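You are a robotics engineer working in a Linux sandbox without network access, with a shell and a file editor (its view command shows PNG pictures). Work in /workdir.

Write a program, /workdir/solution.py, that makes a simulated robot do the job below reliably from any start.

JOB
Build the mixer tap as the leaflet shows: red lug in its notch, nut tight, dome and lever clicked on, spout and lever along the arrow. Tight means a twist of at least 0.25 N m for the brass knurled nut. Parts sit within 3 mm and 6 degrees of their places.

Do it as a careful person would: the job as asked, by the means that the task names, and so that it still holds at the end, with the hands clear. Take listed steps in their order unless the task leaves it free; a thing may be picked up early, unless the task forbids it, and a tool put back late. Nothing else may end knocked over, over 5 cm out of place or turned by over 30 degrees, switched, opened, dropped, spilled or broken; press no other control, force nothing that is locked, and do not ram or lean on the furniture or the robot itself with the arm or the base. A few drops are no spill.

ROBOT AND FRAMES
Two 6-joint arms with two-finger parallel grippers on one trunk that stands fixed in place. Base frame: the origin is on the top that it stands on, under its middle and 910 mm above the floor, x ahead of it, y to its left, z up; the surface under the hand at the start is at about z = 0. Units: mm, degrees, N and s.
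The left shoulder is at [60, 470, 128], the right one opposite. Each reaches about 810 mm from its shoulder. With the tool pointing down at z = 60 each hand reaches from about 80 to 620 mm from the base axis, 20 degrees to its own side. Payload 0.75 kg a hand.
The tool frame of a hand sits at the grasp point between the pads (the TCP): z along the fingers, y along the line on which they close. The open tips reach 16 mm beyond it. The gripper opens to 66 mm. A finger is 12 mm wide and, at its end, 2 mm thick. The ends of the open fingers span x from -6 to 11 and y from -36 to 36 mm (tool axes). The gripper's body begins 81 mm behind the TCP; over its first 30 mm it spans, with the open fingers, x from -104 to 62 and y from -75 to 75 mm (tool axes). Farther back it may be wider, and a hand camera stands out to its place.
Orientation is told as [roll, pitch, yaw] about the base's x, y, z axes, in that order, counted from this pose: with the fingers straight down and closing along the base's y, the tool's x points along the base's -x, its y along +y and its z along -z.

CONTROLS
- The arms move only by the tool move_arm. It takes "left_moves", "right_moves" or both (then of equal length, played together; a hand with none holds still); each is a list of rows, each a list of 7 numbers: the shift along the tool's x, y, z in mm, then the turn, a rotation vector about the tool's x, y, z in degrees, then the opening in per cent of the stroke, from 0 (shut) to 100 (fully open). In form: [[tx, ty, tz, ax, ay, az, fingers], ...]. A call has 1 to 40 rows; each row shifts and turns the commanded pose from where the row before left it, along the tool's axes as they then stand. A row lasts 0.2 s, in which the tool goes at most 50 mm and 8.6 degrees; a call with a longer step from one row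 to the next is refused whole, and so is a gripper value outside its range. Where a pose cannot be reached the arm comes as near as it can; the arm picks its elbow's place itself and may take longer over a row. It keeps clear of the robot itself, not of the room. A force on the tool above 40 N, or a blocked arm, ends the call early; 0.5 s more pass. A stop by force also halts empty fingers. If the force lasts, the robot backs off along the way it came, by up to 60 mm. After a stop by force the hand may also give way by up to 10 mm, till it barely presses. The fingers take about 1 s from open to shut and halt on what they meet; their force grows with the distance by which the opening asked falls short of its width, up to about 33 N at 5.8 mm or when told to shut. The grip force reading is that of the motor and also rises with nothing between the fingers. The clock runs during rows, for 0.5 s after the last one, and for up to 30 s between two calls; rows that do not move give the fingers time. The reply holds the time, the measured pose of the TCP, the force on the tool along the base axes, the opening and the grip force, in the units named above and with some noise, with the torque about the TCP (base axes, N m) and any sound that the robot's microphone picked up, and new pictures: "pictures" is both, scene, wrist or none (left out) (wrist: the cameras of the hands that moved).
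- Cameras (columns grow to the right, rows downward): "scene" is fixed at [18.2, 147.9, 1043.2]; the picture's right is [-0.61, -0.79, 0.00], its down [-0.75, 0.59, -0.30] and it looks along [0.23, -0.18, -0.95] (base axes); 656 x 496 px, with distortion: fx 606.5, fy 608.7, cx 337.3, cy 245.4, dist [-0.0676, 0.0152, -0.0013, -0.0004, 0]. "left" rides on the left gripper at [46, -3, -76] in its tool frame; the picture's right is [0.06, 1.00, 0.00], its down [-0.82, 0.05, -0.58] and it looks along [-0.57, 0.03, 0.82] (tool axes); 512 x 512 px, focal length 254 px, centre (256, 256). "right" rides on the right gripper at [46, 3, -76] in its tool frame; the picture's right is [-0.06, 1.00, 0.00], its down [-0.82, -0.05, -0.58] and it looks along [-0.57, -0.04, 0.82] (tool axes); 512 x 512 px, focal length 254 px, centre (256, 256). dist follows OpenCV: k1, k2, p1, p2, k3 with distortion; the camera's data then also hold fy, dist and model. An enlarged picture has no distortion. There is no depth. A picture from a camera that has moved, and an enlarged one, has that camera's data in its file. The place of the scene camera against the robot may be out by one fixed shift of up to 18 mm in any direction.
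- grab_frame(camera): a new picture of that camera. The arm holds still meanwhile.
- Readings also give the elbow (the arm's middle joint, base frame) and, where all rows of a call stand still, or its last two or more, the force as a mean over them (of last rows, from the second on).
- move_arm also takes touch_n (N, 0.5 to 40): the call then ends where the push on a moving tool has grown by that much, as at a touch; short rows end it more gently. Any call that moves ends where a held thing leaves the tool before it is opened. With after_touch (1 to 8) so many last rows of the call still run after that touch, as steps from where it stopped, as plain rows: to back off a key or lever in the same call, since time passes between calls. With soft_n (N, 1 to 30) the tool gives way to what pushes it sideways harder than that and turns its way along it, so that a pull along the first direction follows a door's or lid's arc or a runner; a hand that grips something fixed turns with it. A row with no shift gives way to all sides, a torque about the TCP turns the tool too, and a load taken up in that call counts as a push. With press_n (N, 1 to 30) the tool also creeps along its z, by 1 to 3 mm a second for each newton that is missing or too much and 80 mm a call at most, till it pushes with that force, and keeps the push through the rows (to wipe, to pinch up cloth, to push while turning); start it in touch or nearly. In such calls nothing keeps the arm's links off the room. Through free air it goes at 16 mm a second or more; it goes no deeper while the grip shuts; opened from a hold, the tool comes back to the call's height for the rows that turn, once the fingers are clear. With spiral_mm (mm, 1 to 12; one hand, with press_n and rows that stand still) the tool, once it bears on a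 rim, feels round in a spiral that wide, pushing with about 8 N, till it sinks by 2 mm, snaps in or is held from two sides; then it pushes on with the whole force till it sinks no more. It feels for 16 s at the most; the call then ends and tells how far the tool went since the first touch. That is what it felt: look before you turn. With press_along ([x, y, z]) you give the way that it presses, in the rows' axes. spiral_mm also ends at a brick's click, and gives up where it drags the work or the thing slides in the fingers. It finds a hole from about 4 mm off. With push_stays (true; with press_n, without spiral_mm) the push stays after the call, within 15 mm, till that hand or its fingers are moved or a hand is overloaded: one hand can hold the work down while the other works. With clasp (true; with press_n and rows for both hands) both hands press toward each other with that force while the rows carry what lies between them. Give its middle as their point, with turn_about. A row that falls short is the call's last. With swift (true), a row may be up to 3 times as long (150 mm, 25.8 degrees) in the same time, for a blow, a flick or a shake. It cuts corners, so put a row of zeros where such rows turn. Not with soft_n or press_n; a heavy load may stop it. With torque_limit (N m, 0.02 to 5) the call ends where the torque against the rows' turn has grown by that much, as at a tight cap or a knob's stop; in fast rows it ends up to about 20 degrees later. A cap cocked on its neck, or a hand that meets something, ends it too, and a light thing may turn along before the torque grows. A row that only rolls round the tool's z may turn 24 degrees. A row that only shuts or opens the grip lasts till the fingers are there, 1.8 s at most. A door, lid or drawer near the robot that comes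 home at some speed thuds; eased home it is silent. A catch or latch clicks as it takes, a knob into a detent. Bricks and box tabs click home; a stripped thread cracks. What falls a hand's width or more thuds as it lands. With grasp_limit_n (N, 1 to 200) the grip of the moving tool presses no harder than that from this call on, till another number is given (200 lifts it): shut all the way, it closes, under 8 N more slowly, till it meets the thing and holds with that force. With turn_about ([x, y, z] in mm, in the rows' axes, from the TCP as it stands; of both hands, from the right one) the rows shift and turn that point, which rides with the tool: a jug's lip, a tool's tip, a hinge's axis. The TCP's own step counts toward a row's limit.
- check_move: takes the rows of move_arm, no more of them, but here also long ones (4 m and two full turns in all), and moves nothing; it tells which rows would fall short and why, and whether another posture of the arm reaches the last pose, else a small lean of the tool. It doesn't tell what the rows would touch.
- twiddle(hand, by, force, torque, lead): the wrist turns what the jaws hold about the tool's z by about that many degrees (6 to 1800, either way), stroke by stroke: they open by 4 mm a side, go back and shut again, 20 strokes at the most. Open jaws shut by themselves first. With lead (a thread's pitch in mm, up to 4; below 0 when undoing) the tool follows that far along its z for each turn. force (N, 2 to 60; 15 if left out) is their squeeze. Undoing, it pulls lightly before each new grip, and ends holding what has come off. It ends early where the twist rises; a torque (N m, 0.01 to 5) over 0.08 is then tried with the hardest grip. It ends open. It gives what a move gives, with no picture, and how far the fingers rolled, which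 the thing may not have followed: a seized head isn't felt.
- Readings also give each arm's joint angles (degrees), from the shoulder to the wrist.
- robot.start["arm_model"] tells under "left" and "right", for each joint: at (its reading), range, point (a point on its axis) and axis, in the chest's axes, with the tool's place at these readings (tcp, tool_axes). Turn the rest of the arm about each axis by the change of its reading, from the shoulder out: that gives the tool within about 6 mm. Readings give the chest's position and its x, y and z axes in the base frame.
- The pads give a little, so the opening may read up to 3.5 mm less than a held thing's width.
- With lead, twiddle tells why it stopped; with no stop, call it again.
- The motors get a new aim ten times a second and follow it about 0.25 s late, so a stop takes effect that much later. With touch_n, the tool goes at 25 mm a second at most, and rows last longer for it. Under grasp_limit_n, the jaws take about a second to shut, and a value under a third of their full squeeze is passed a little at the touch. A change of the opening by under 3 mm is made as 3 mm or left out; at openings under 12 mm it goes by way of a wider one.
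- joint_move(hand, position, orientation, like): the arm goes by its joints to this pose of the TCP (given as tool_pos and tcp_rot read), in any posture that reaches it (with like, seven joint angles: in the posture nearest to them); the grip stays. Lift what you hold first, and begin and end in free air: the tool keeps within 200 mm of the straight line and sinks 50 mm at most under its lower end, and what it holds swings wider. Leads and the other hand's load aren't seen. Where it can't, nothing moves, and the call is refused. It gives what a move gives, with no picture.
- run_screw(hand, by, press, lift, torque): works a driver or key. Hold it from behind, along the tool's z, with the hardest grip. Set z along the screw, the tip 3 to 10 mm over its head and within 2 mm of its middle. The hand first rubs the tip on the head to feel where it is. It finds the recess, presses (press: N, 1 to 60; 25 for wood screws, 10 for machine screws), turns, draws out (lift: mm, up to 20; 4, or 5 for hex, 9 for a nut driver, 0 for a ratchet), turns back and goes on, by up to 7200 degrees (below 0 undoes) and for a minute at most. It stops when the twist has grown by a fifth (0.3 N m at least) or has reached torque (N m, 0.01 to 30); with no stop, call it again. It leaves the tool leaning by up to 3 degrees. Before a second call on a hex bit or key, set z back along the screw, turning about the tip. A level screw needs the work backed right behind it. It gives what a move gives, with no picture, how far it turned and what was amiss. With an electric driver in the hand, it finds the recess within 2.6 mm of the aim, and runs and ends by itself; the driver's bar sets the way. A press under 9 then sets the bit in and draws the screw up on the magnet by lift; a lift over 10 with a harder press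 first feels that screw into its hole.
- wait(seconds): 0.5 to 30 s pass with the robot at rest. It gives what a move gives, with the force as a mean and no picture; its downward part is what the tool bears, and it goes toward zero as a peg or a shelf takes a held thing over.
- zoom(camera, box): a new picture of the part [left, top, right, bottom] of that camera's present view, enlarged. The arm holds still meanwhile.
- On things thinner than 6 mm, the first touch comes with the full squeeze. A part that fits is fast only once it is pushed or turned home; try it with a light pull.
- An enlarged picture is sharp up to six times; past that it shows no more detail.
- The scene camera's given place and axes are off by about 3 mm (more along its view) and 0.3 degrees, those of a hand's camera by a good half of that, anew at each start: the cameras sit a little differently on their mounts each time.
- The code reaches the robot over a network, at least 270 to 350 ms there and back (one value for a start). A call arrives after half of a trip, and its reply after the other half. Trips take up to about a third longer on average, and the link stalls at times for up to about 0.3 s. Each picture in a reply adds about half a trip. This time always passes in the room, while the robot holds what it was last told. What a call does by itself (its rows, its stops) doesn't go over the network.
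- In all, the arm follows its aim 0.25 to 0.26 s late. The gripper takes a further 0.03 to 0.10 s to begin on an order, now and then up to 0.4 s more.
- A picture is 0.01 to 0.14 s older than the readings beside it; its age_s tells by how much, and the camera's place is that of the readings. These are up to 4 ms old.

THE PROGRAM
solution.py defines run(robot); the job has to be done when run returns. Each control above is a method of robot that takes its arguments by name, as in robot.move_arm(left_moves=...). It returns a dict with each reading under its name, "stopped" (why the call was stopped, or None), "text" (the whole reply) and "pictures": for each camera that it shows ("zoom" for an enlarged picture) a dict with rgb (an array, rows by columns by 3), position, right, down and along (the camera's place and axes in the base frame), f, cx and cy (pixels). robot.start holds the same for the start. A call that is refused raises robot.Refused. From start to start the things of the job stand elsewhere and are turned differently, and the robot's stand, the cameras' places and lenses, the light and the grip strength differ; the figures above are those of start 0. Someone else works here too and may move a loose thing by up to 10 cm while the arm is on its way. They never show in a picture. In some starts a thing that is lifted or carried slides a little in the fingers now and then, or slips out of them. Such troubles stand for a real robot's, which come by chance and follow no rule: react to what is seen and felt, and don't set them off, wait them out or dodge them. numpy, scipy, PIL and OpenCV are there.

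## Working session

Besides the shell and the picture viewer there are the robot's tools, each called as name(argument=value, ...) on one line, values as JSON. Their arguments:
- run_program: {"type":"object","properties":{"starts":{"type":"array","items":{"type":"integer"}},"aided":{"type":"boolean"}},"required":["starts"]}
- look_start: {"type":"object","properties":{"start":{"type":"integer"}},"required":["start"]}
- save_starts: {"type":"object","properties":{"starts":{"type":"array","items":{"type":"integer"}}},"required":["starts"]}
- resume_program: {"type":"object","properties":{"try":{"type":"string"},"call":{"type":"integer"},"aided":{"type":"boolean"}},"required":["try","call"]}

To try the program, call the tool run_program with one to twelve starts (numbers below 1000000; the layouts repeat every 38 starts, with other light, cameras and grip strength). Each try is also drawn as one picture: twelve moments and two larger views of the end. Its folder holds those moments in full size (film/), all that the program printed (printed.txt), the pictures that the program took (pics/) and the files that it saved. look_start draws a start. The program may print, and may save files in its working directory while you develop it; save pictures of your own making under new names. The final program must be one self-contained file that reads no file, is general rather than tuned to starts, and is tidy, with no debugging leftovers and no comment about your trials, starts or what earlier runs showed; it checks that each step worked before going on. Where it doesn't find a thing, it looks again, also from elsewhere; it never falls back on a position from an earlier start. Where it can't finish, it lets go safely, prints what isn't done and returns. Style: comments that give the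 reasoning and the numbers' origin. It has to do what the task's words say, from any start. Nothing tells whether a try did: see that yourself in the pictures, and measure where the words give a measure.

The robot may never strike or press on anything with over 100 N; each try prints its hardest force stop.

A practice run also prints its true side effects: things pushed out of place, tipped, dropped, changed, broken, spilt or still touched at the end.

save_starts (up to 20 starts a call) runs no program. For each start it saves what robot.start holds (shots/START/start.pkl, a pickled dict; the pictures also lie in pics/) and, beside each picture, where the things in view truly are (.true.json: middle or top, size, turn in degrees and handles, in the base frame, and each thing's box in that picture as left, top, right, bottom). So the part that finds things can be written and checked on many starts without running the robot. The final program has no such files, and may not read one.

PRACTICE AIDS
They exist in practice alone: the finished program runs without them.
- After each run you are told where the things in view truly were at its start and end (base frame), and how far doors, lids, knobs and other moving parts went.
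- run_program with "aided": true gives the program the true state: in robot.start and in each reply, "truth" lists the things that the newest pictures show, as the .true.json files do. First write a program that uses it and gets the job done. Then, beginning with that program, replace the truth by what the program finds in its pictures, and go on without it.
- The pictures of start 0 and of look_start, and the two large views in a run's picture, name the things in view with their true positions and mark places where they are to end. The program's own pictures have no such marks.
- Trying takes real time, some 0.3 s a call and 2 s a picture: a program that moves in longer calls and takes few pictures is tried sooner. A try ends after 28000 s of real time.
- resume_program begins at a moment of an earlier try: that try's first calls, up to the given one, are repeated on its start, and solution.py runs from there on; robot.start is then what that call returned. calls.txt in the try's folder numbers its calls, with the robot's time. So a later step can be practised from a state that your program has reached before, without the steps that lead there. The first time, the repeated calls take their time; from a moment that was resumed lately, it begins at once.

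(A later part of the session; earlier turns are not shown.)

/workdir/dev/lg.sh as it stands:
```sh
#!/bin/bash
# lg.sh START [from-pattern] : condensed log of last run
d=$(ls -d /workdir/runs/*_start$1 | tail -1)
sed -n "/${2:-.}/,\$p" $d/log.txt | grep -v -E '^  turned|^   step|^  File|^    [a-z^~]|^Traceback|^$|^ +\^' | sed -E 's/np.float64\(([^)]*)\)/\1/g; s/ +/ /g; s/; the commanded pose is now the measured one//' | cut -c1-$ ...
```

```bash
cd /workdir; cat src/j_bench.py; cat src/e_parts.py
```

```text
# ---------------------------------------------------------------------------------------------
# Getting about, and looking
# ---------------------------------------------------------------------------------------------
# Places on the left half of the top that a survey looks down on; each picture spans some
# 700 by 350 mm. The right hand takes their mirror images.
SURVEY = ((200, 390), (350, 300), (180, 190), (330, 90), (230, 0))
WIDER_SURVEY = ((250, 600), (450, 480), (450, 220), (270, 260), (60, 250), (380, 0), (120, 60))
FLOORS = (0, BOARD_TOP, BLOCK_TOP)  # what a part may fall onto
FOUND = 0.28  # right fits find 35 to 75 per cent of the edges, wrong ones under 25
# Two thirds of the merit that a part has in close views: chrome mirrors its surroundings, and a
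# plain round thing fits other round things in part.
RECOGNISED = {"spout": 0.2, "cartridge": 0.32, "nut": 0.42, "dome": 0.4, "lever": 0.35}


class Bench:
    """Moves the hands through the room, and keeps what is known of it up to date."""

    def __init__(self, robot):
        self.robot = robot
        self.hands = [Hand(robot, "left"), Hand(robot, "right")]
        self.room = Room(self.hands)
        self.poses = self.room.poses
        self.seated = {}  # the parts on the tap, and their poses in the block's axes
        self.troubles = 0  # after each one, close looks are taken from other sides

    def travel(self, hand, q):
        path = None if q is None else self.room.route(hand, q)
        if path is None:
            raise Trouble(f"the {hand.name} arm finds no clear way")
        if path:
            hand.follow(path)

    def parked(self, hand):
        return np.abs(hand.joints - hand.park).max() < 10

    def park(self, hand):
        if not self.parked(hand):
            self.travel(hand, hand.park)

    def go(self, hand, pose):
        self.park(self.hands[hand is self.hands[0]])
        self.travel(hand, None if pose is None else hand.links.solve(pose))

    def viewpoint(self, hand, points, distance, azimuth, slant, solids=(), taken=None):
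        """Cost and pose of the best view near the wished one. The solids should not hide the
        points, and the line of sight should be 35 degrees from that of a pose already taken."""
        reach = Reach(self.room, hand, margin=20)
        target = (points.min(0) + points.max(0)) / 2
        best = np.inf, None
        for wish, turned, slanted, farther in sorted(
                ((turned / 40) ** 2 + ((slanted - slant) / 15) ** 2 + farther / 40, turned, slanted, farther)
                for turned in range(-160, 181, 20) for slanted in range(0, 57, 8) for farther in (0, 50, 110)):
            if wish > min(best[0], 30):
                break
            pose = aimed(hand, target, distance + farther, azimuth + turned, slanted)
            cost = wish + reach.cost([pose])
            if cost < best[0]:
                eye = carry(pose, hand.mount[:3, 3])
                cost += 12 * hidden_by(solids, points, eye).mean()
                if taken is not None:
                    cost += max(35 - angle_between(eye - target, carry(taken, hand.mount[:3, 3]) - target), 0) / 2
                best = min(best, (cost, pose), key=lambda found: found[0])
        return best

    def survey(self, hand, places):
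        """Pictures from high above these places."""
        views = []
        for x, y in places:
            pose = self.viewpoint(hand, np.array([[x, y, 0.0]]), 390, -90 * hand.side, 0)[1]
            if pose is not None:
                self.go(hand, pose)
                views.append(hand.look())
        return views

    def close_views(self, points, distance, but, slant=24):
        """Two enlarged pictures of the points, from either side of the arm that sees them best.
        but names the things that the points belong to."""
        def wishes(hand):
            outward = bearing(points.mean(0) - hand.links.shoulder) + (0, 0, 35, -35, 70, -70)[self.troubles % 6]
            solids = self.room.solids(but)
            first = self.viewpoint(hand, points, distance, outward - 45, slant, solids)
            return first, self.viewpoint(hand, points, distance, outward + 45, slant, solids, first[1])

        # A hand that is at work already spares the swap of arms.
        hand, spots = min(((hand, wishes(hand)) for hand in self.hands), key=lambda option: sum(
            min(cost, 60) for cost, _ in option[1]) + 5 * self.parked(option[0]))
        views = []
        for _, pose in spots:
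            if pose is not None:
                self.go(hand, pose)
                views.append(hand.look(points, 14))
        return views

    # -- the block ------------------------------------------------------------------------------
    def set_block(self, pose):
        self.poses["block"] = pose
        self.poses.update({name: pose @ seat for name, seat in self.seated.items()})

    def tap(self, but=None):
        """The shapes of the block and of what is on it, in its axes."""
        return SHAPES["block"] + [shape for name, seat in self.seated.items() if name != but
                                  for shape in placed(SHAPES[name], seat)]

    def spot_block(self, views):
        """Finds the block in a survey. Each picture is fitted by itself, which allows for an
        arm whose errors are not yet known. Gives whether it is there."""
        best = FOUND, None
        for pose in Ground(views, (-20, -420), (560, 420)).peaks("block", [BLOCK_TOP - 36.5], FIXTURES, 3):
            fits = [fit_shape(self.tap(), [view], pose, doubt(8, 4, inv(pose) @ view.pose), reach=16,
                              step=4, guesses=60, slack=0.6) for view in best_views(views, pose[:3, 3], 3)]
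            score = sum(fit.score * fit.seen for fit in fits) / (sum(fit.seen for fit in fits) + 300)
            best = max(best, (score, pose), key=lambda found: found[0])
        log('spot block', best[0], best[1] is not None and untwist(best[1]))  #DBG
        if best[1] is not None:
            self.set_block(best[1])
        return best[1] is not None

    def find_block(self, hand):
        """Surveys until the block is found. Gives the pictures."""
        other = self.hands[hand is self.hands[0]]
        views = []
        for hand, places in itertools.product((hand, other), (SURVEY, WIDER_SURVEY)):
            fresh = self.survey(hand, [(x, y * hand.side) for x, y in places])
            views += fresh
            if self.spot_block(fresh):
                return views
        raise Trouble("the block is not to be seen")

    def sight_block(self, hand, earlier):
        """Pictures of the block from four sides, each with the block's fit in it."""
        block = self.poses["block"]
        target = carry(block, [(30, 0, 20)])
        outward = bearing(target[0] - hand.links.shoulder)
        views = []
        for aside, slant in ((-60, 24), (0, 28), (70, 24), (140, 0)):
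            self.go(hand, self.viewpoint(hand, target, 290, outward + aside, slant)[1])
            views.append(hand.look())
        seat_camera(hand, [view for view in earlier + views if view.hand is hand])
        sightings = []
        for view in views:
            view.pose = hand.links.tool(view.q + hand.zero) @ hand.mount
            cov = doubt(10, 4, inv(block) @ view.pose)
            fit = max((fit_shape(self.tap(), [view], start, cov, reach=reach, step=4, guesses=200)
                       for start, reach in ((block, 45), (block, 20), *((f.pose, 15) for _, f in sightings[-1:]))),
                      key=lambda fit: fit.score)
            fit = fit_shape(self.tap(), [view], fit.pose, cov, reach=3)
            log(' block', fit.score, untwist(inv(block) @ fit.pose))  #DBG
            if fit.score > 0.2:
                sightings.append((view, fit))
        return views, sightings

    def calibrate(self):
        """Finds the block, and by it each arm's errors. Gives all the pictures taken meanwhile."""
        views = [hand.view(self.robot.start["pictures"][hand.name]) for hand in self.hands]
        for hand in self.hands:
            self.park(hand)
        sightings = []
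        for hand in self.hands:
            own = []
            for _ in range(3):
                views += self.find_block(hand)
                more, own = self.sight_block(hand, views)
                views += more
                if len(own) >= 3:
                    break
            sightings += own
        block, misses = zero_joints(self.hands, sightings, self.poses["block"])
        block, misses = zero_joints(self.hands, [s for s, miss in zip(sightings, misses) if miss < 6], block)
        log('calibrated', untwist(block), misses, self.hands[0].zero, self.hands[1].zero)  #DBG
        self.set_block(block)
        for view in views:
            view.pose = view.hand.links.tool(view.q + view.hand.zero) @ view.hand.mount
        dump(views, block)  #DBG
        return views

    # -- loose things ---------------------------------------------------------------------------
    def map_room(self, views):
        """Notes where all loose things are. The plainest come first, so that their edges are not
        taken for those of the others. What isn't found now is searched for when it is needed."""
        facing = [fit for fit in Ground(views, (300, -450), (800, 450)).candidates("leaflet", [5], FIXTURES, 5)
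                  if fit.pose[0, 0] > 0]
        if facing:
            pose = max(facing, key=lambda fit: fit.score).pose
            self.poses["leaflet's room"] = shift(*pose[:2, 3]) @ turn(Z, yaw(pose))
        low, high = (0, -540), (580, 540)
        for name in ("spout", "nut", "dome", "cartridge", "lever"):
            self.confirm(name, views, low, high, (0, BOARD_TOP))
        if "spout" in self.poses and tilt(self.poses["spout"]) < 15:
            self.poses["post"] = self.poses["spout"] @ shift(NOZZLE)  # it bears the nozzle
        else:
            posts = self.candidates("post", views, low, high, [BOARD_TOP], 8)
            log('post', [(round(f.merit, 2), f.pose[:3, 3].round()) for f in posts[:3]])  #DBG
            if posts and posts[0].merit > 0.25:
                self.poses["post"] = posts[0].pose

    def candidates(self, name, views, low, high, floors, count=3):
        """Likely fits between two corners, with the leaflet and the parts already known masked."""
        known = [shape for other in (*GRIPS, "leaflet's room") if other != name and other in self.poses
                 for shape in placed(SHAPES[other], self.poses[other])]
        ground = Ground([view.without(known) for view in views], low, high)
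        return ground.candidates(name, floors, self.room.solids([name, "post"]), count)

    def confirm(self, name, views, low, high, floors, strict=1.0):
        """Looks closely at the likeliest places between two corners until the part is recognised.
        Gives whether it was."""
        fits = self.candidates(name, views, low, high, floors)
        for _ in range(4):
            if not fits:
                break
            place = middle_of(name, fits[0].pose)
            near = [np.linalg.norm(middle_of(name, fit.pose) - place) < 45 for fit in fits]
            if self.inspect(name, [fit.pose for fit in itertools.compress(fits, near)][:3], strict):
                return True
            fits = [fit for fit, done in zip(fits, near) if not done]
        return False

    def inspect(self, name, poses, strict=1.0):
        """Looks closely where the part may lie, and notes its pose if it does. Gives whether."""
        self.poses[name] = poses[0]
        points = np.vstack([carry(pose, SKINS[name]) for pose in poses])
        views = self.close_views(points, 280 if name == "spout" else 215, [name])
        fit = recognise(name, views, poses, self.room.solids([name, "post"]))
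        log('inspect', name, fit.merit, fit.score, round(fit.seen), 'mid', middle_of(name, fit.pose).round(), 'tilt', round(tilt(fit.pose)), 'yaw', round(yaw(fit.pose)))  #DBG
        [keep('insp ' + name, view, [(name, fit.pose)]) for view in views]  #DBG
        self.poses[name] = fit.pose
        if fit.merit < strict * RECOGNISED[name] or not self.borne(name):
            del self.poses[name]
        return name in self.poses

    def borne(self, name):
        """Whether a part can rest where it seems to be, give or take a good 10 mm. The leaflet's drawings
        and the corners of the board fit a part at times, but in the air or inside the top."""
        points = carry(self.poses[name], SKINS[name])
        bearers = self.room.solids([name, "leaflet's room"])
        return points[:, 2].min() > -12 and (points[:, 2].min() < BOARD_TOP + 14 or clear_of(bearers, points).min() < 12)

    def search_near(self, name, place):
        hand = min(self.hands, key=lambda hand: np.linalg.norm(place - hand.links.shoulder))
        views = self.survey(hand, [(place + 100 * heading(a))[:2] for a in range(0, 360, 72)])
        return self.confirm(name, views, place[:2] - 230, place[:2] + 230, FLOORS)

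    def search_all(self, name):
        views = []
        for places, strict in ((SURVEY, 1.0), (WIDER_SURVEY, 0.75)):
            self.troubles += 1
            for hand in sorted(self.hands, key=self.parked):
                views += self.survey(hand, [(x, y * hand.side) for x, y in places])
            if self.confirm(name, views, (-80, -700), (640, 700), FLOORS, strict):
                return
        raise Lost(f"the {name} is nowhere to be seen")
# ---------------------------------------------------------------------------------------------
# The parts, as measured in enlarged pictures from several sides. Each has its origin in the
# middle of its underside and its z along the tap's axis; arrow, spout and blade point along x.
# ---------------------------------------------------------------------------------------------
def dot(x, y, z, radius):
    return Wire([(x, y, z) + radius * heading(a) for a in range(0, 361, 45)], 2.0, face=Z)


ARROW = [(x, y - 45.4, 0) for x, y in ((115.5, -3.8), (145, -3.8), (145, -13.7), (165.5, 0),
                                       (145, 13.7), (145, 3.8), (115.5, 3.8), (115.5, -3.8))]
TUBE = shift(26, 0, 28.3) @ turn(Y, 90 - 24.9)  # the spout's tube runs along this z
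BLADE = shift(22, 0, 22.2) @ turn(Y, -12.1) @ shift(z=-2.6)  # the lever's blade runs along this x
NOZZLE = 185.3  # from the ring's axis
SHEET = turn(Y, 28)  # the leaflet leans back
SHAPES = {
    # The block's origin is on its top, under the brass body; the notch looks along -y.
    "block": [Box((-60, -80, -36.5), (180, 80, 0)), Wire(ARROW, 1.5, face=Z),
              Lathe([(29, 0, .5), (29, 7.2, .7), (27.5, 8.6, .5), (22, 8.61, .5)]),
              Lathe([(22, 8.6, 0), (22, 16.6, .8), (22, 52.8, .8), (22, 64, .3), (21, 65, .5),
                     (21, 92.2, .7), (20.2, 93, .3)],
                    [(0, 8.6, 0), (0, 64.2, 0), (19, 64.21, .5), (19, 93, 1)])],
    "spout": [Lathe([(27.2, 0, 1), (27.2, 54, 1)], [(22.7, 0, 1.2), (22.7, 54, 1.2)], outline=.7),
              Lathe([(9.7, 0, 0), (9.7, 162, 0)], at=TUBE, outline=.7),
              Lathe([(11.4, 69.5, .8), (11.4, 77.2, .4), (12.7, 79.2, .4), (12.7, 112.7, .8),
                     (9.6, 115.7, .8)], at=shift(NOZZLE), outline=.7)],
    # Barrel with its blue foot, collar, square stem, red lug and the red stripe over it.
    "cartridge": [Lathe([(17.6, 0, .7), (17.6, 12, 1.5), (17.6, 39, .3), (16.6, 40, .3)]),
                  Lathe([(12.1, 40, .6), (12.1, 47.2, .3), (11.3, 48, .3)]),
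                  Box((-4.5, -4.5, 48), (4.5, 4.5, 65.2), 1.2),
                  Box((-3.5, -21, 21.5), (3.5, -17, 27.8), 1.5),
                  Box((-2, -17.9, 27.8), (2, -12, 40.3), 1.5)],
    "nut": [Lathe([(24.2, 0, 1), (24.35, 27.4, .6), (23.75, 28, 1)],
                  [(21.9, 0, 1), (21.9, 24.5, 0), (13.45, 24.51, .6), (13.45, 27.5, .7),
                   (13.95, 28, 1)], outline=.7)],
    "dome": [Lathe([(27.6, 0, .7), (27.5, 44, 0), (27.3, 46.2, 0), (23.5, 52.6, 0), (16.01, 54.5, 0)],
                   [(25.3, 0, 1), (25.3, 41.5, 0), (16, 49.5, .6), (16, 54.5, 1.5)], outline=.7)],
    "lever": [Lathe([(22.5, 0, .7), (22.5, 20.9, 1), (19.5, 24, .6)], outline=.4),
              Box((0, -9, -2.6), (76.4, 9, 2.6), at=BLADE),
              dot(8, 5, 24, 2.35), dot(8, -5, 24, 2.35)],
    # The leaflet with its printed grid. It may be found a column off, so the room that is kept
    # for it, with that under its fold, is 110 mm wider on either side.
    "leaflet": [Box((0, -210, 0), (3, 210, 300), at=SHEET)]
    + [Wire(carry(SHEET, [(0, y, 8), (0, y, 272)])) for y in range(-200, 201, 100)]
    + [Wire(carry(SHEET, [(0, -200, z), (0, 200, z)])) for z in (8, 140, 272)],
    "leaflet's room": [Box((-5, -320, 0), (3, 320, 300), at=SHEET), Box((45, -320, 0), (190, 320, 90))],
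    "post": [Box((-20, -20, 0), (20, 20, 68))],  # of the spout's rest
}
SKINS = {name: skin_of(shapes) for name, shapes in SHAPES.items()}
BLOCK_TOP = 66.0
```

```bash
cd /workdir; W=190 dev/lg.sh 84 '===== lever' | grep -v -E '^ (press|click)' | tail -14; W=190 dev/lg.sh 84 '===== lever' | grep -E '^ (press)' | tail -4;  W=150 dev/lg.sh 84 '===== spout' | grep -E '^check spout'; cat dev/showp.py; python3 - <<'E'
import pickle
for s in (84,86):
    f=open(f'/workdir/runs/033_start{s}/pics.pkl','rb');i=0;out=[]
    while True:
        try: t=pickle.load(f)
        except EOFError: break
        if t[0]=='check spout': out.append(i)
        i+=1
    print(s,out[:16])
E
```

```text
 refit lever 0.48 327 0 [ 0.03 0.31 -0.32 -0.63 -0.95 -0.53]
 refit lever 0.41 331 0 [ 0.5 -0.41 -0.47 0.58 -0.29 0.3 ]
 block 0.37 531 1 top moved [ 0.28 0.58 -1.07] [0.07 0.19 0.32]
 above [ -0.5 0.24 133.78 -0.09 0.15 0.04] t=835.1 gap=42.6 F=[ 3.4 -7.1 1.1] T=[0.08 0.08 0.01]
 !! t=846.8 gap=42.9 F=[ 1.1 -2.1 20. ] T=[ 0.54 0.32 -0.02] None ['heard: snap']
 block 0.33 1870 1 top moved [ 0.03 -0.84 1.42] [ 0.04 -0.07 -0.15]
check lever 0.49 [(0.45, 411), (0.55, 434), (0.49, 55), (0.34, 55)] [ -0.2 0.67 117.36 2.04 2.13 -0.14]
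 block 0.42 1836 1 top moved [-0.1 0.02 -0.68] [ 0.23 -0.05 -0.25]
check spout 0.37 [(0.43, 338), (0.28, 216), (0.36, 34)] [ 0.09 0.18 8.62 -0.33 -0.1 7.81]
stroke spout -8 44.38 ('left', 'lean', 0.0, 'arc', -8)
 refit spout 0.39 187 0 [ 0.15 0.85 0.66 -0.13 0.43 -0.48]
 shut spout t=915.2 gap=20.5 F=[ 4.4 -5.7 -0.4] T=[-0.1 0.01 -0.16]
 block 0.42 1554 6 top moved [11.17 0.17 0.14] [-0.02 -0.04 -0.25]
check spout 0.42 [(0.42, 344), (0.41, 92)] [-0.02 0.25 8.78 -0.28 -0.05 1.1 ]
 press 1 {} [ -0.09 0.2 119.7 1.58 0.32 -0.27] t=849.3 gap=42.6 F=[-0.2 0.5 5.3] T=[-0.23 -0.12 -0.07]
 press 10 {'turned': 7.81017921119161, 'about': array([234.68, 17.87, 64.66])} [ 4.28 4.47 8.54 -0.69 0.37 1.75] t=918.4 gap=20.2 F=[-10. 17.4 10.3] T=[-0.06 -0.08 0.12]
 press 10 {'turned': 2.2277991935981447, 'about': array([234.68, 17.87, 64.66])} [ 7.14 3.98 8.12 -0.6 0.27 -0.07] t=920.8 gap=20.2 F=[-5.3 10.6 12.2] T=[0.08 0.15 0.12]
 press 1 {} [ 6.85 4.52 8.87 -0.11 0.6 -0.11] t=923.2 gap=20.2 F=[-7.5 14.3 4.5] T=[-0.07 -0.03 0.09]
check spout 0.54 [(0.6, 590), (0.46, 289), (0.48, 120)] [-0.3 0.4 9.43 1.02 -0.33 89.43]
check spout 0.49 [(0.53, 574), (0.47, 276), (0.38, 119)] [-0.01 0.28 9.23 -0.12 0.31 -0.21]
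check spout 0.37 [(0.43, 338), (0.28, 216), (0.36, 34)] [ 0.09 0.18 8.62 -0.33 -0.1 7.81]
check spout 0.42 [(0.42, 344), (0.41, 92)] [-0.02 0.25 8.78 -0.28 -0.05 1.1 ]
exec(open('/workdir/dev/dv.py').read())
def untab(d):
    v=View(d,d['pose']);v.free=np.unpackbits(d['free'])[:v.rgb.shape[0]*v.rgb.shape[1]].reshape(v.rgb.shape[:2]);return v
def loadp(r):
    if not str(r).count('_'): r=lastrun(r)
    elif not r.startswith('/'): r='/workdir/runs/'+r
    P=[]
    with open(r+'/pics.pkl','rb') as f:
        try:
            while True:
                x=pickle.load(f);P+=x if isinstance(x,list) else [x]
        except EOFError: pass
    return P
if __name__=='__main__':
    P=loadp(sys.argv[1])
    if len(sys.argv)==2: print([(i,p[0]) for i,p in enumerate(P)]);sys.exit()
    idx=[]
    for a in sys.argv[2].split(','):
        if a[0].isalpha(): idx+=[i for i,p in enumerate(P) if a in p[0]]
        elif '-' in a[1:]: idx+=range(int(a.split('-')[0]),min(int(a.split('-')[1])+1,len(P)))
        else: idx.append(int(a)%len(P))
    sz=int(sys.argv[3]) if len(sys.argv)>3 else 400
    ims=[]
    for i in idx:
        im=cv2.resize(overlay(untab(P[i][1]),[(SHAPES[n],T) for n,T in P[i][2]],1,.6),(sz,sz),interpolation=cv2.INTER_AREA);cv2.putText(im,f'{i} {P[i][0]}',(3,14),0,.5,(0,255,0),1);ims.append(im)
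    grid(ims,1600//sz,'p')
84 [20, 21, 25, 26, 76, 77, 81, 82]
86 [19, 20, 24, 25, 78, 79, 83, 84, 88, 89, 93, 94, 98, 99, 103, 104]
```

```bash
cd /workdir; python3 dev/showp.py 84 25,26,76,77,81,82 520; cp v/p.png v/p84.png; python3 dev/showp.py 86 78,79,83,84 400
```

```text
(no output)
```

View /workdir/v/p84.png

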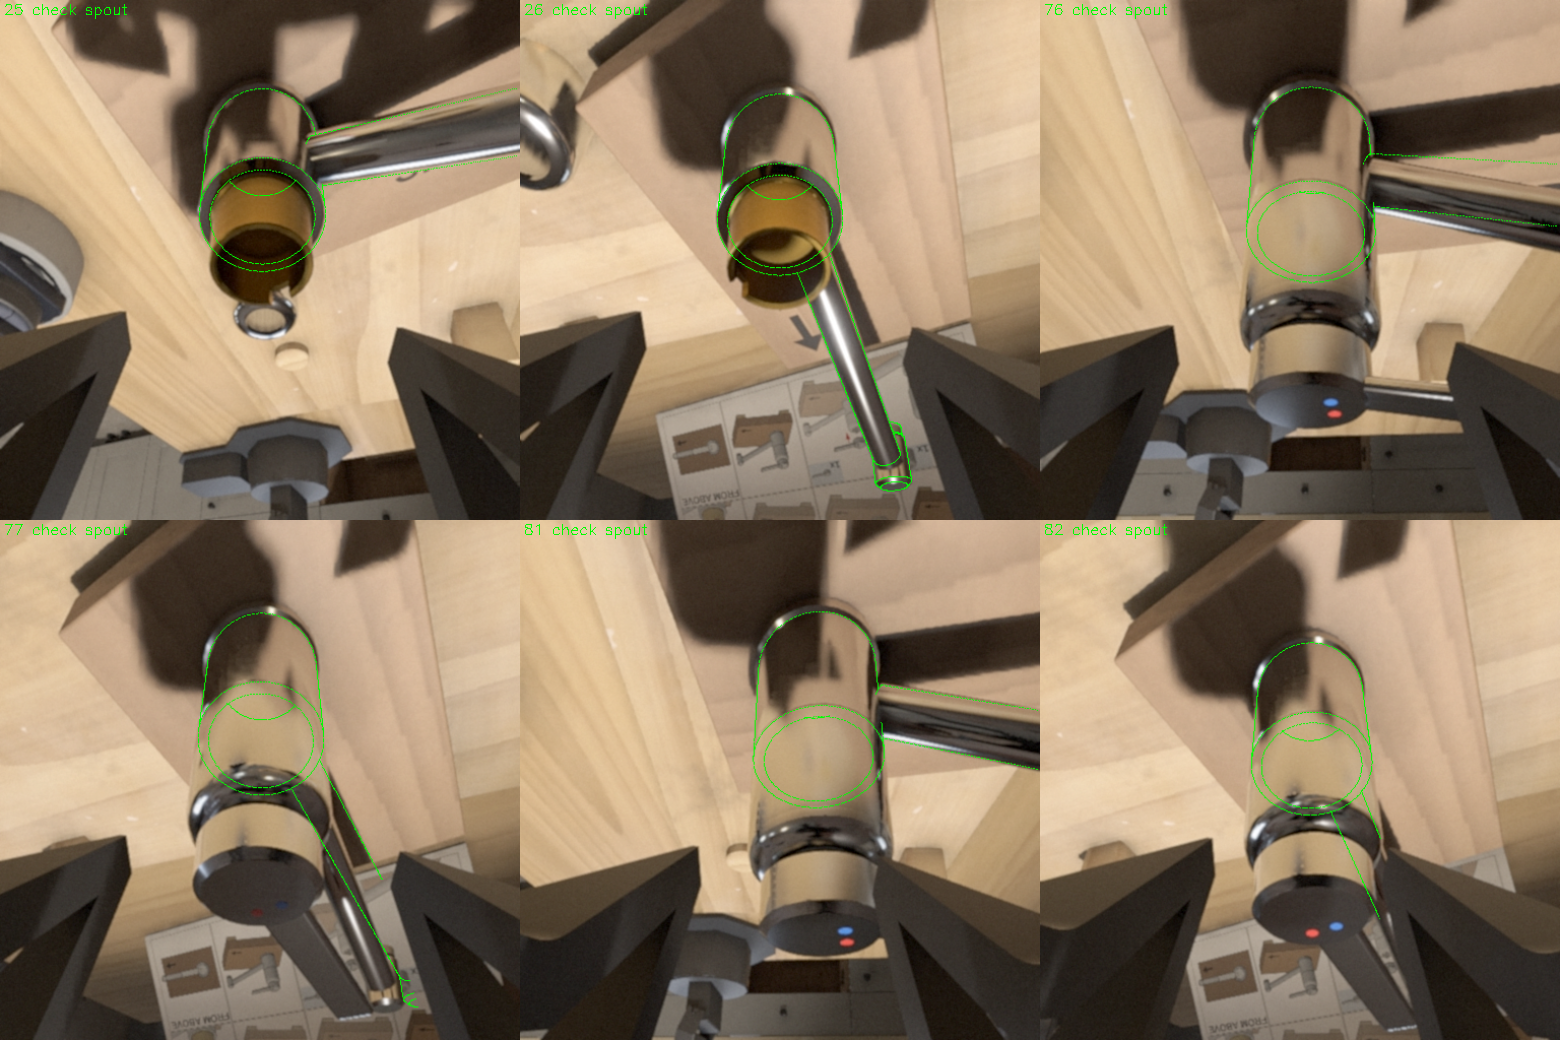

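View /workdir/v/p.png

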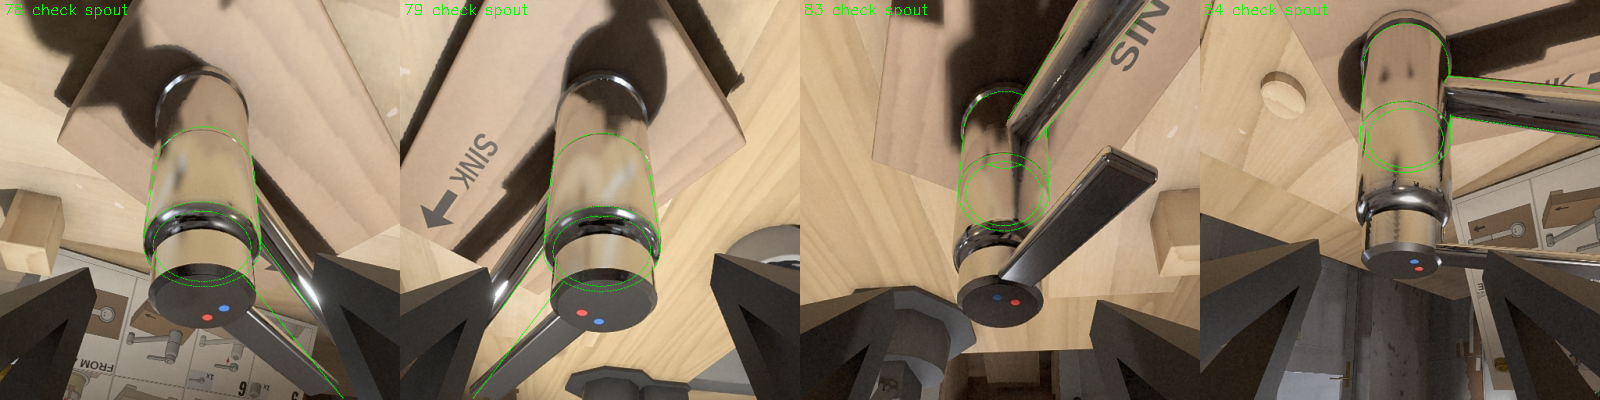

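```bash
cd /workdir; cat src/c_fit.py; cat dev/dv.py
```

```text
# ---------------------------------------------------------------------------------------------
# Pictures, and fitting a shape's edges to them
# ---------------------------------------------------------------------------------------------
def sample(image, pixels):
    """Image values at pixel coordinates; a pixel's middle is half a unit from its corner."""
    at = (pixels - 0.5).astype(np.float32)
    return cv2.remap(image, at[..., 0], at[..., 1], cv2.INTER_LINEAR,
                     borderMode=cv2.BORDER_REPLICATE)


class View:
    """A pinhole picture. pose is the camera's (x right, y down, z ahead); free marks the pixels
    that the fingers do not cover."""

    def __init__(self, picture, pose=None):
        self.rgb, self.f = picture["rgb"], float(picture["f"])
        self.centre = np.array([picture["cx"], picture["cy"]], float)
        self.size = np.array(self.rgb.shape[1::-1])
        self.pose = pose if pose is not None else frame_zx(
            picture["position"], picture["along"], picture["right"])
        self.free = np.ones(self.rgb.shape[:2], np.uint8)
        self.slopes = {}

    def project(self, points):
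        local = carry(inv(self.pose), points)
        return self.centre + self.f * local[..., :2] / np.maximum(local[..., 2:], 1.0)

    def rays(self, pixels):
        flat = (np.asarray(pixels, float) - self.centre) / self.f
        return np.concatenate([flat, np.ones_like(flat[..., :1])], -1) @ self.pose[:3, :3].T

    def on_level(self, pixels, z):
        rays = self.rays(pixels)
        return self.pose[:3, 3] + rays * (z - self.pose[2, 3]) / np.minimum(rays[..., 2:], -1e-3)

    def shows(self, pixels):
        at = np.clip(pixels, 0, self.size - 1).astype(int)
        inside = ((pixels > 2) & (pixels < self.size - 2)).all(-1)
        return inside & (self.free[at[..., 1], at[..., 0]] > 0)

    def without(self, shapes):
        """The same picture with these placed shapes masked, 4 mm generous."""
        view = copy.copy(self)
        view.free = self.free.copy()
        for shape in shapes:
            points = (skin_of([shape])[:, None] + 4 * np.vstack([np.eye(3), -np.eye(3)])).reshape(-1, 3)
            if carry(inv(self.pose), points)[:, 2].min() > 20:
                cv2.fillConvexPoly(view.free, cv2.convexHull(self.project(points).astype(np.int32)), 0)
        return view

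    def slope(self, blur):
        """Gradients of the logarithm of each colour: alike in light and in shadow. The 25 grey
        levels added keep the grain of dark places small. They are kept in thousandths."""
        if blur not in self.slopes:
            smooth = cv2.GaussianBlur(np.log(self.rgb.astype(np.float32) + 25), (0, 0), blur)
            self.slopes[blur] = [np.round(cv2.Sobel(smooth, -1, k, 1 - k, scale=2500 * blur / 8)).astype(np.int16)
                                 for k in (1, 0)]
        return self.slopes[blur]

    def edge_evidence(self, pixels, normals, blur):
        """0 to 1: how clearly an edge runs across these normals. The steps in the wood's grain
        are about 0.02 to 0.05 in the logarithm, those at a part's rim mostly over 0.15."""
        gx, gy = (sample(g, pixels) / np.float32(1000) for g in self.slope(blur))
        nx, ny = normals[..., :1], normals[..., 1:]
        across, along = (np.sqrt((g ** 2).mean(-1)) for g in (gx * nx + gy * ny, gx * ny - gy * nx))
        step = np.maximum(across - 1.5 * along, 0)
        return step, step ** 2 / (step ** 2 + 0.09 ** 2)


class Fit:
    """A fitted pose; the share of the edges in view that was found (score; weakest is that of the
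    shape that fits worst); their length (seen, mm) and their share of all edges that face the
    cameras (shown); and the covariance of a shift and turn in the shapes' own axes."""

    def __init__(self, pose, score=0.0, weakest=0.0, seen=0.0, shown=0.0, cov=None):
        self.pose, self.score, self.weakest, self.seen = pose, score, weakest, seen
        self.cov = np.eye(6) * 1e4 if cov is None else cov
        # For ranking: a blade laid along some straight edge lacks its hub, a scrap in view says little.
        self.merit = np.sqrt(score * weakest * shown)


def _search_lines(shapes, pose, view, reach, step, others):
    """Edges that lie within reach (mm) to either side of the shape's edges. Gives their offsets
    (mm) and strengths, each line's weight, how a twist of the pose moves it, the size of a
    pixel there and the number of its shape; and the weight of all lines, in view or not."""
    camera = inv(pose) @ view.pose
    eye = camera[:3, 3]
    points, tangents, weights, owners = seen_edges(shapes, eye, step)
    there = carry(pose, points)
    pixels = view.project(there)
    keep = view.shows(pixels) & ((points - eye) @ camera[:3, 2] > 20)
    keep &= ~hidden_by(others, there, view.pose[:3, 3])
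    if keep.sum() < 4:
        return None
    across = np.cross(unit(points - eye), tangents)
    weights = weights * np.linalg.norm(across, axis=1)
    points, pixels, across = points[keep], pixels[keep], unit(across[keep])
    in_picture = across @ camera[:3, :2]
    scale = view.f / ((points - eye) @ camera[:3, 2]) / np.linalg.norm(in_picture, axis=1)
    normals = unit(in_picture)
    wide = max(reach * np.median(scale), 2.5)
    blur = 0.9 if wide < 14 else 1.6 if wide < 40 else 2.8
    gap = blur * 0.7
    offsets = np.arange(-np.ceil(wide / gap) - 1, np.ceil(wide / gap) + 2) * gap
    spots = pixels[:, None] + offsets[:, None] * normals[:, None]
    size, evidence = view.edge_evidence(spots, normals[:, None], blur)
    left, mid, right = size[:, :-2], size[:, 1:-1], size[:, 2:]
    strength = evidence[:, 1:-1] * ((mid > left) & (mid >= right) & view.shows(spots[:, 1:-1]))
    peak = offsets[1:-1] + gap * np.clip(
        (right - left) / np.maximum(2 * (2 * mid - left - right), 1e-6), -0.5, 0.5)
    best = np.argsort(-strength, 1)[:, :5]
    moves = np.hstack([across, np.radians(np.cross(points, across))])
    return (np.take_along_axis(peak, best, 1) / scale[:, None],
            np.take_along_axis(strength, best, 1), weights[keep], moves, 1 / scale, owners[keep], weights)


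def fit_shape(shapes, views, start, cov, reach=6.0, step=2.0, others=(), guesses=24, slack=0.12):
    """Fit the pose of the shapes to the views, from a start that is up to reach (mm) off.

    cov is the doubt in the start, as a covariance of a shift and turn in the shapes' axes.
    others are placed shapes that may stand in the way; slack (mm) is how far views may disagree.
    Each search line keeps several edges; many guesses settle among them, the best one goes on."""
    firm = np.linalg.inv(cov)
    random = np.random.default_rng(0)
    pose, result = start, Fit(start)
    reaches = [reach]
    while reaches[-1] > max(1.0, 4 * slack):
        reaches.append(reaches[-1] / 2.2)
    for reach in reaches + reaches[-1:]:
        lines = [_search_lines(shapes, pose, view, reach, step, others) for view in views]
        lines = [found for found in lines if found is not None]
        if not lines:
            return Fit(pose)
        offset, strength, weight, moves, pixel, owner, whole = (np.concatenate(part) for part in zip(*lines))
        shown = weight.sum() / whole.sum() * len(lines) / len(views)
        # Errors are shared along an edge, so about 12 mm of it count as one measurement.
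        weight = weight * step / 12.0
        pull = untwist(inv(pose) @ start)
        loose = firm + (moves.T * weight) @ moves / weight.sum() * 6 / (reach * 0.6) ** 2
        trials = random.multivariate_normal(np.zeros(6), np.linalg.inv(loose),
                                            guesses if reach > 1.0 else 1)
        trials[0] = 0
        for blur in np.geomspace(reach / 3, reach / 8, 6):
            sigma = np.hypot(np.hypot(blur, slack), 0.45 * pixel)
            miss = offset - (trials @ moves.T)[..., None]
            like = strength * np.exp(-0.5 * (miss / sigma[:, None]) ** 2)
            total = like.sum(-1)
            trust = weight / sigma ** 2 / (total + 0.3)
            normal = (moves.T * (trust * total)[:, None]) @ moves + firm
            push = (trust * (like * miss).sum(-1)) @ moves + (pull - trials) @ firm
            merit = (np.log(np.minimum(total, 1) + 0.3) @ weight
                     - 0.5 * (((trials - pull) @ firm) * (trials - pull)).sum(1))
            trials = trials + np.linalg.solve(normal, push[..., None])[..., 0]
        best = np.argmax(merit)
        pose = pose @ twist(trials[best])
        found, lengths = (12.0 * np.bincount(owner, w) for w in (like[best].max(-1) * weight, weight))
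        score = found.sum() / lengths.sum()
        weakest = np.min(found / np.maximum(lengths, 1), where=lengths > 80, initial=score)
        result = Fit(pose, score, weakest, lengths.sum(), shown, np.linalg.inv(normal[best]))
        result.parts=[(round(float(a/max(b,1)),2),int(b)) for a,b in zip(found,lengths)]  #DBG
    return result


import sys,json,pickle,glob,time
for _f in sorted(glob.glob('/workdir/src/[a-y]_*.py')): exec(compile(open(_f).read(),_f,'exec'))
from PIL import Image
np.set_printoptions(precision=2,suppress=True,linewidth=170)
def loadpic(f):
    p=json.load(open(f[:-4]+'.json'))
    for k in('position','right','down','along'): p[k]=np.array(p[k])
    p['rgb']=np.array(Image.open(f).convert('RGB')); return p
def overlay(view,items,s=1,step=1.0,gamma=.75,text=None,crop=None):
    im=(255*(view.rgb/255.)**gamma).astype(np.uint8)
    im=cv2.resize(im,None,fx=s,fy=s,interpolation=cv2.INTER_CUBIC)
    cols=[(0,255,0),(255,0,255),(0,255,255),(255,255,0),(255,0,0),(80,80,255)]
    allu=[]
    for k,(sh,T) in enumerate(items):
        P,D,w,_=seen_edges(sh,carry(inv(T),view.pose[:3,3]),step)
        u=view.project(carry(T,P));u=u[view.shows(u)]*s;allu.append(u)
        for x,y in u.astype(int): im[y,x]=cols[k%6]
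    if crop is not None and len(np.vstack(allu)):
        u=np.vstack(allu);c=(u.min(0)+u.max(0))/2;h=int(max(u.max(0)-u.min(0))/2+20)
        im=np.pad(im,((h,h),(h,h),(0,0)))[int(c[1]):int(c[1])+2*h,int(c[0]):int(c[0])+2*h]
        im=cv2.resize(im,(crop,crop),interpolation=cv2.INTER_AREA)
    im=np.ascontiguousarray(im)
    if text: cv2.putText(im,text,(3,14),0,.5,(0,255,0),1)
    return im
def grid(ims,cols,out):
    h=max(i.shape[0] for i in ims);w=max(i.shape[1] for i in ims)
    W=np.zeros((h*((len(ims)+cols-1)//cols),w*min(cols,len(ims)),3),np.uint8)
    for k,i in enumerate(ims): W[h*(k//cols):h*(k//cols)+i.shape[0],w*(k%cols):w*(k%cols)+i.shape[1]]=i
    Image.fromarray(W).save('/workdir/v/'+out+'.png')
def start_truth(s):
    T={}
    for c in ('scene','left','right'):
        for t in json.load(open(f'/workdir/shots/{s%38}/pics/000_{c}.true.json'))['things']: T[t['name']]=t
    return T
def lastrun(s): return sorted(glob.glob(f'/workdir/runs/*_start{s}'))[-1]
```

```bash
cd /workdir; cat src/h_grasp.py
```

```text
# ---------------------------------------------------------------------------------------------
# Choosing a grasp
# ---------------------------------------------------------------------------------------------
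TIPS = np.array([3.4, 0, 16])  # the middle of the fingertips, in the tool's axes
PADS = np.array([1.5, 0, 6])  # and that of the pads
# Width between the pads, and the height of their middle on the part: so high that the fingertips
# stay clear of the spout's tube, the body's rim and the dome; and where it is only moved about.
GRIPS = {"spout": (54.4, 54, 54), "cartridge": (35.2, 40, 28), "nut": (48.7, 15, 14),
         "dome": (55.2, 32, 24), "lever": (45, 14, 7)}
# The pads let a part swing about the line on which they close from about 0.15 N m on. The spout
# (3 N) is therefore held in line with its tube, or by the tube at its centre of gravity.
BALANCE = 60.0  # mm along the tube

Grasp = namedtuple("Grasp", "cost tool width opening")  # tool: its pose in the part's axes
Way = namedtuple("Way", "cost poses")  # poses of a part, from hovering to set down


def across(height, azimuth, lean):
    """Tool across a part's axis, leaning about the line on which the fingers close. With a lean
    below 0 the fingers point toward the azimuth, away from the camera."""
    return shift(z=height) @ turn(Z, azimuth) @ turn(Y, lean) @ DOWN @ shift(*-PADS)


def serves(name, height, azimuth, lean):
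    """Whether the hand keeps off the spout's tube, and off the lever's blade, which it would turn."""
    if name == "lever":
        balls = hand_balls(across(height, azimuth, lean), GRIPS[name][0])
        return (clear_of(SHAPES[name][1:2], balls[:, :3]) - balls[:, 3]).min() > 3
    return name != "spout" or azimuth % 180 == 90 and abs(lean) < 40


def azimuths(name, pose):
    """Of a round part that lies at this pose, some grasps close exactly level."""
    level = 45 < tilt(pose) < 135 and name not in ("spout", "lever")
    return bearing(pose[2, :2]) * level + np.arange(0, 360, 15)


def grasps(name, pose=np.eye(4)):
    """The grasps across a part's axis that serve on the tap, the most upright ones first."""
    width, height, _ = GRIPS[name]
    return [Grasp((lean / 22) ** 2, across(height, azimuth, lean), width, min(STROKE, width + 22))
            for lean in (0, -8, 10, -16, 20, -25, 32, -35, 45, -45, 55, -55, 65, -65, 78, -78, 90, -90)
            for azimuth in azimuths(name, pose) if serves(name, height, azimuth, lean)]


def loose_grasps(name, pose):
    """The grasps with which a part is only moved about: from any side, and for tight corners also
    with a narrow opening, or by two flat faces."""
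    width, _, height = GRIPS[name]
    found = [Grasp(cost, across(height, azimuth, lean), width, opening)
             for lean in range(-165, 181, 15) for azimuth in azimuths(name, pose) if serves(name, height, azimuth, lean)
             for cost, opening in ((0, min(STROKE, width + 22)), (4, width + 9))]
    # The cost, the middle between the faces, the pads' distance from there, and the width.
    faces = {"nut": [(3, shift(z=14), 20, 28)], "dome": [(3, shift(z=27), 22, 54.5)],
             "lever": [(0, BLADE @ shift(out), 2, 5.2) for out in (28, 45)]}.get(name, [])
    for (cost, middle, off, wide), azimuth, side in itertools.product(faces, azimuths(name, pose), (Y, -Y)):
        if name != "lever" or abs(wrap(2 * azimuth)) >= 120:
            tool = middle @ turn(Z, azimuth) @ frame_zx((-off, 0, 0), X, side) @ shift(*-PADS)
            found.append(Grasp(cost, tool, wide, np.clip(wide + 11, 44, STROKE)))
    return found


def tube_grasps():
    """The spout from its side, where the pads' width takes the ring's push. The camera faces the
    ring, and sees it the better the more the fingers point toward it."""
    found = []
    for roll, lean in itertools.product((50, 60, 70, 80, 90, 105), (-30, -20, -10, 0, 12)):
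        for side in (1, -1):
            tool = (TUBE @ shift(z=BALANCE) @ turn(Z, side * roll) @ frame_zx((0, 0, 0), X, Z)
                    @ turn(Y, lean) @ shift(*-PADS) @ shift(z=-2))
            found.append(Grasp(2 + ((lean + 25) / 20) ** 2 + ((roll - 70) / 25) ** 2, tool, 19.4, 34))
    return found


def swivel_grasps():
    """The spout from above, by its tube; the farther out, the finer it can be set."""
    return [Grasp((lean / 22) ** 2 + (150 - out) / 60, shift(*carry(TUBE, out * Z)) @ across(0, azimuth, lean), 19.4, 42)
            for out in (140, 110, 80, 50) for lean in (0, -12, -25, 15) for azimuth in (0, 180)]


def tip_grasps(name):
    """No grip: the fingertips 4 mm over the part's top, on the middle of its rim."""
    top, opening = {"spout": (54, 48), "dome": (54, 37), "lever": (24, 20)}[name]
    return [Grasp((lean / 14) ** 2, shift(z=top + 4) @ turn(Z, azimuth) @ turn(Y, lean) @ DOWN @ shift(*-TIPS),
                  opening, opening) for lean in (0, -8, 8, -16, 16, -25, 25, -35) for azimuth in range(0, 360, 15)]


class Reach:
    """Costs of tool poses for one hand, by posture and by how tight the room is there."""

    def __init__(self, room, hand, skip=(), floor=BOARD_TOP, at_tap=False, margin=0.0):
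        self.hand, self.clearance, self.margin = hand, room.gauge(hand, skip, floor, at_tap), margin
        self.known = {}

    def cost(self, poses, gap=STROKE):
        """The highest cost among poses that follow one another; endless if a joint has to jump."""
        worst, last = 0.0, None
        for pose in poses:
            key = (gap, *np.round(pose[:3].ravel() + 1e-4, 2))
                self.known[key] = self._cost(pose, gap)
            cost, q = self.known[key]
            if cost == np.inf or last is not None and np.abs(q - last).max() > 50:
                return np.inf
            worst, last = max(worst, cost), q
        return worst

    def _cost(self, pose, gap):
        q = self.hand.links.solve(pose)
        cost = strain(self.hand.links, q)
        if any(np.linalg.norm(untwist(inv(barred) @ pose) * [1, 1, 1, 2, 2, 1]) < 30 for barred in self.hand.barred):
            cost = np.inf
        if cost < np.inf:
            room = self.clearance(arm_balls(self.hand, q, gap)) - self.margin
            fingers, rest = room[:2 * len(FINGER)].min(), room[2 * len(FINGER):].min()
            cost += np.inf if fingers < 1 or rest < 4 else (
                3 * max(1 - fingers / 8, 0) ** 2 + 4 * max(1 - rest / 30, 0) ** 2)
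        return cost, q


def floor_under(name, pose):
    """Height of the board or the top under the place where the part is taken, 2 mm generous."""
    points = carry(pose, skin_of(SHAPES[name][:1]) if name == "cartridge" else SKINS[name])
    place = carry(pose @ TUBE, BALANCE * Z) if name == "spout" else carry(pose, GRIPS[name][1] * Z)
    return np.clip(points[np.linalg.norm((points - place)[:, :2], axis=1) < 45, 2].min(), -12, BOARD_TOP) + 2


def slant_cost(tool):
    """A hand that slants far comes near the top with its body."""
    return (angle_between(tool[:3, 2], -Z) / 35) ** 2 if tool[2, 2] < -0.4 else np.inf


def choose_grasp(room, name, ways, aside):
    """The least cost, and the (hand, grasp, way) with which the part can be taken where it is
    and brought along one of the ways: onto the tap, or aside."""
    pose, best = room.poses[name], (np.inf, None)
    floor = floor_under(name, pose)
    options = (loose_grasps if aside else grasps)(name, pose) + (tube_grasps() if name == "spout" else [])
    on_tap = np.hypot(*(inv(room.poses["block"]) @ pose)[:2, 3]) < 25
    for hand in room.hands:
        here, there = Reach(room, hand, [name], floor, on_tap), Reach(room, hand, [name], at_tap=not aside)
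        for grasp in options:
            tool = pose @ grasp.tool
            cost = grasp.cost + (slant_cost(tool) if aside else 0)
            if cost < best[0] and tool[2, 2] < -0.4:
                cost += here.cost([tool @ shift(z=-45), tool, shift(z=30) @ tool], grasp.opening)
                for way in ways:
                    total = cost + way.cost
                    if aside and total < best[0]:
                        total += slant_cost(way.poses[-1] @ grasp.tool)
                    if total < best[0]:
                        total += there.cost((at @ grasp.tool for at in way.poses), grasp.opening if aside else STROKE)
                        best = min(best, (total, (hand, grasp, way)), key=lambda found: found[0])
    log('choose', name, 'aside' * aside, best[0], best[1] and (best[1][0].name, best[1][1].width, 'lean', round(angle_between(best[1][1].tool[:3, 2], -Z)), 'way', round(best[1][2].cost, 1)))  #DBG
    return best


def choose_nudge(room, name):
    """The (hand, first pose, last pose) with which the shut fingertips best slide a part out of a
    corner where no grasp has room. They push 12 mm up: lower, a sagging hand would drag what
    bears the part; higher, the part would topple."""
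    pose, solids = room.poses[name], room.solids([name])
    points, middle = carry(pose, SKINS[name]), carry(pose, GRIPS[name][2] * Z)
    floor = np.clip(points[:, 2].min(), BOARD_TOP, BLOCK_TOP)
    reaches = [Reach(room, hand, [name], floor - 4) for hand in room.hands]
    steep = sorted((grasp for grasp in loose_grasps(name, pose) if grasp.cost < 4),
                   key=lambda grasp: slant_cost(pose @ grasp.tool))[:24:2]

    def gap(way):  # 15 mm up, where the block counts that stands on feet, but not a top that bears the part
        return clear_of(solids, points + way + 15 * Z).min()

    slides = []
    for angle, far in itertools.product(range(0, 360, 10), (50, 90, 130, 180)):
        way = far * heading(angle)
        # The top is only known to be there in front of the trunk.
        if (middle + way)[0] > 80 and min(gap(way * k) for k in np.linspace(0, 1, 10)) > min(gap(0 * way), 4) - 2:
            overhead = clear_of(solids, middle + way + np.outer((50, 100, 150), Z)).min()
            taking = min(reach.cost([frame(way) @ pose @ grasp.tool], grasp.opening) for reach in reaches for grasp in steep)
            slides.append((far / 50 + max(130 - overhead, 0) / 12 + 2 * min(taking, 12), angle, way))
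    best = np.inf, None
    for along in reaches:
        beside = Reach(room, along.hand, floor=floor)
        for wish, angle, way in sorted(slides, key=lambda slide: slide[0]):
            behind = middle - np.outer(range(0, 200, 3), heading(angle))
            tips = np.r_[behind[np.argmax(clear_of(placed(SHAPES[name], pose), behind) > 16), :2], floor + 12]
            for lean, sway, azimuth in itertools.product((0, -20, 20, -40, 40), (0, -20, 20), range(0, 360, 45)):
                first = frame(tips) @ turn(Z, angle + azimuth) @ turn(Y, lean) @ turn(X, sway) @ DOWN @ shift(*-TIPS)
                cost = wish + slant_cost(first)
                if cost < best[0]:
                    cost += beside.cost([first @ shift(z=-45), first], 0)
                if cost < best[0]:
                    cost += along.cost((frame(k * way) @ first for k in np.linspace(0, 1, 13)), 0)
                    best = min(best, (cost, (along.hand, first, frame(way) @ first)), key=lambda found: found[0])
    log('nudge', name, best[0], best[1] and (best[1][0].name, 'lean', round(angle_between(best[1][1][:3, 2], -Z)), (best[1][2] - best[1][1])[:2, 3]))  #DBG
    if best[1] is None:
        raise Trouble(f"neither hand can take the {name}")
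    return best[1]


def choose_stroke(room, name, options, low, degrees):
    """The (hand, grasp, arc) with which a part on the tap is best taken, brought down to the pose
    low and turned there toward so many degrees. A unit of cost weighs as 12 degrees."""
    best = -np.inf, None
    for hand in room.hands:
        reach = Reach(room, hand, [name], at_tap=True)
        for grasp in options:
            tool = room.poses[name] @ grasp.tool
            cost = reach.cost([tool @ shift(z=-45), tool, low @ grasp.tool], grasp.opening)
            arc = 0.0
            while cost < np.inf:
                if abs(arc) >= min(abs(degrees), 15):
                    merit = abs(arc) + 60 * (arc == degrees) - 12 * (grasp.cost + cost)
                    best = max(best, (merit, (hand, grasp, arc)), key=lambda found: found[0])
                if arc == degrees:
                    break
                before, arc = arc, arc + np.clip(degrees - arc, -15, 15)
                arc = degrees if abs(arc - degrees) < 1e-6 else arc
                cost = max(cost, reach.cost((low @ turn(Z, a) @ grasp.tool for a in (before, arc)), grasp.opening))
    log('stroke', name, round(degrees), best[0], best[1] and (best[1][0].name, 'lean', angle_between(best[1][1].tool[:3, 2], -Z).round(), 'arc', round(best[1][2])))  #DBG
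    if best[1] is None:
        raise Trouble(f"neither hand can reach the {name} on the tap")
    return best[1]
```

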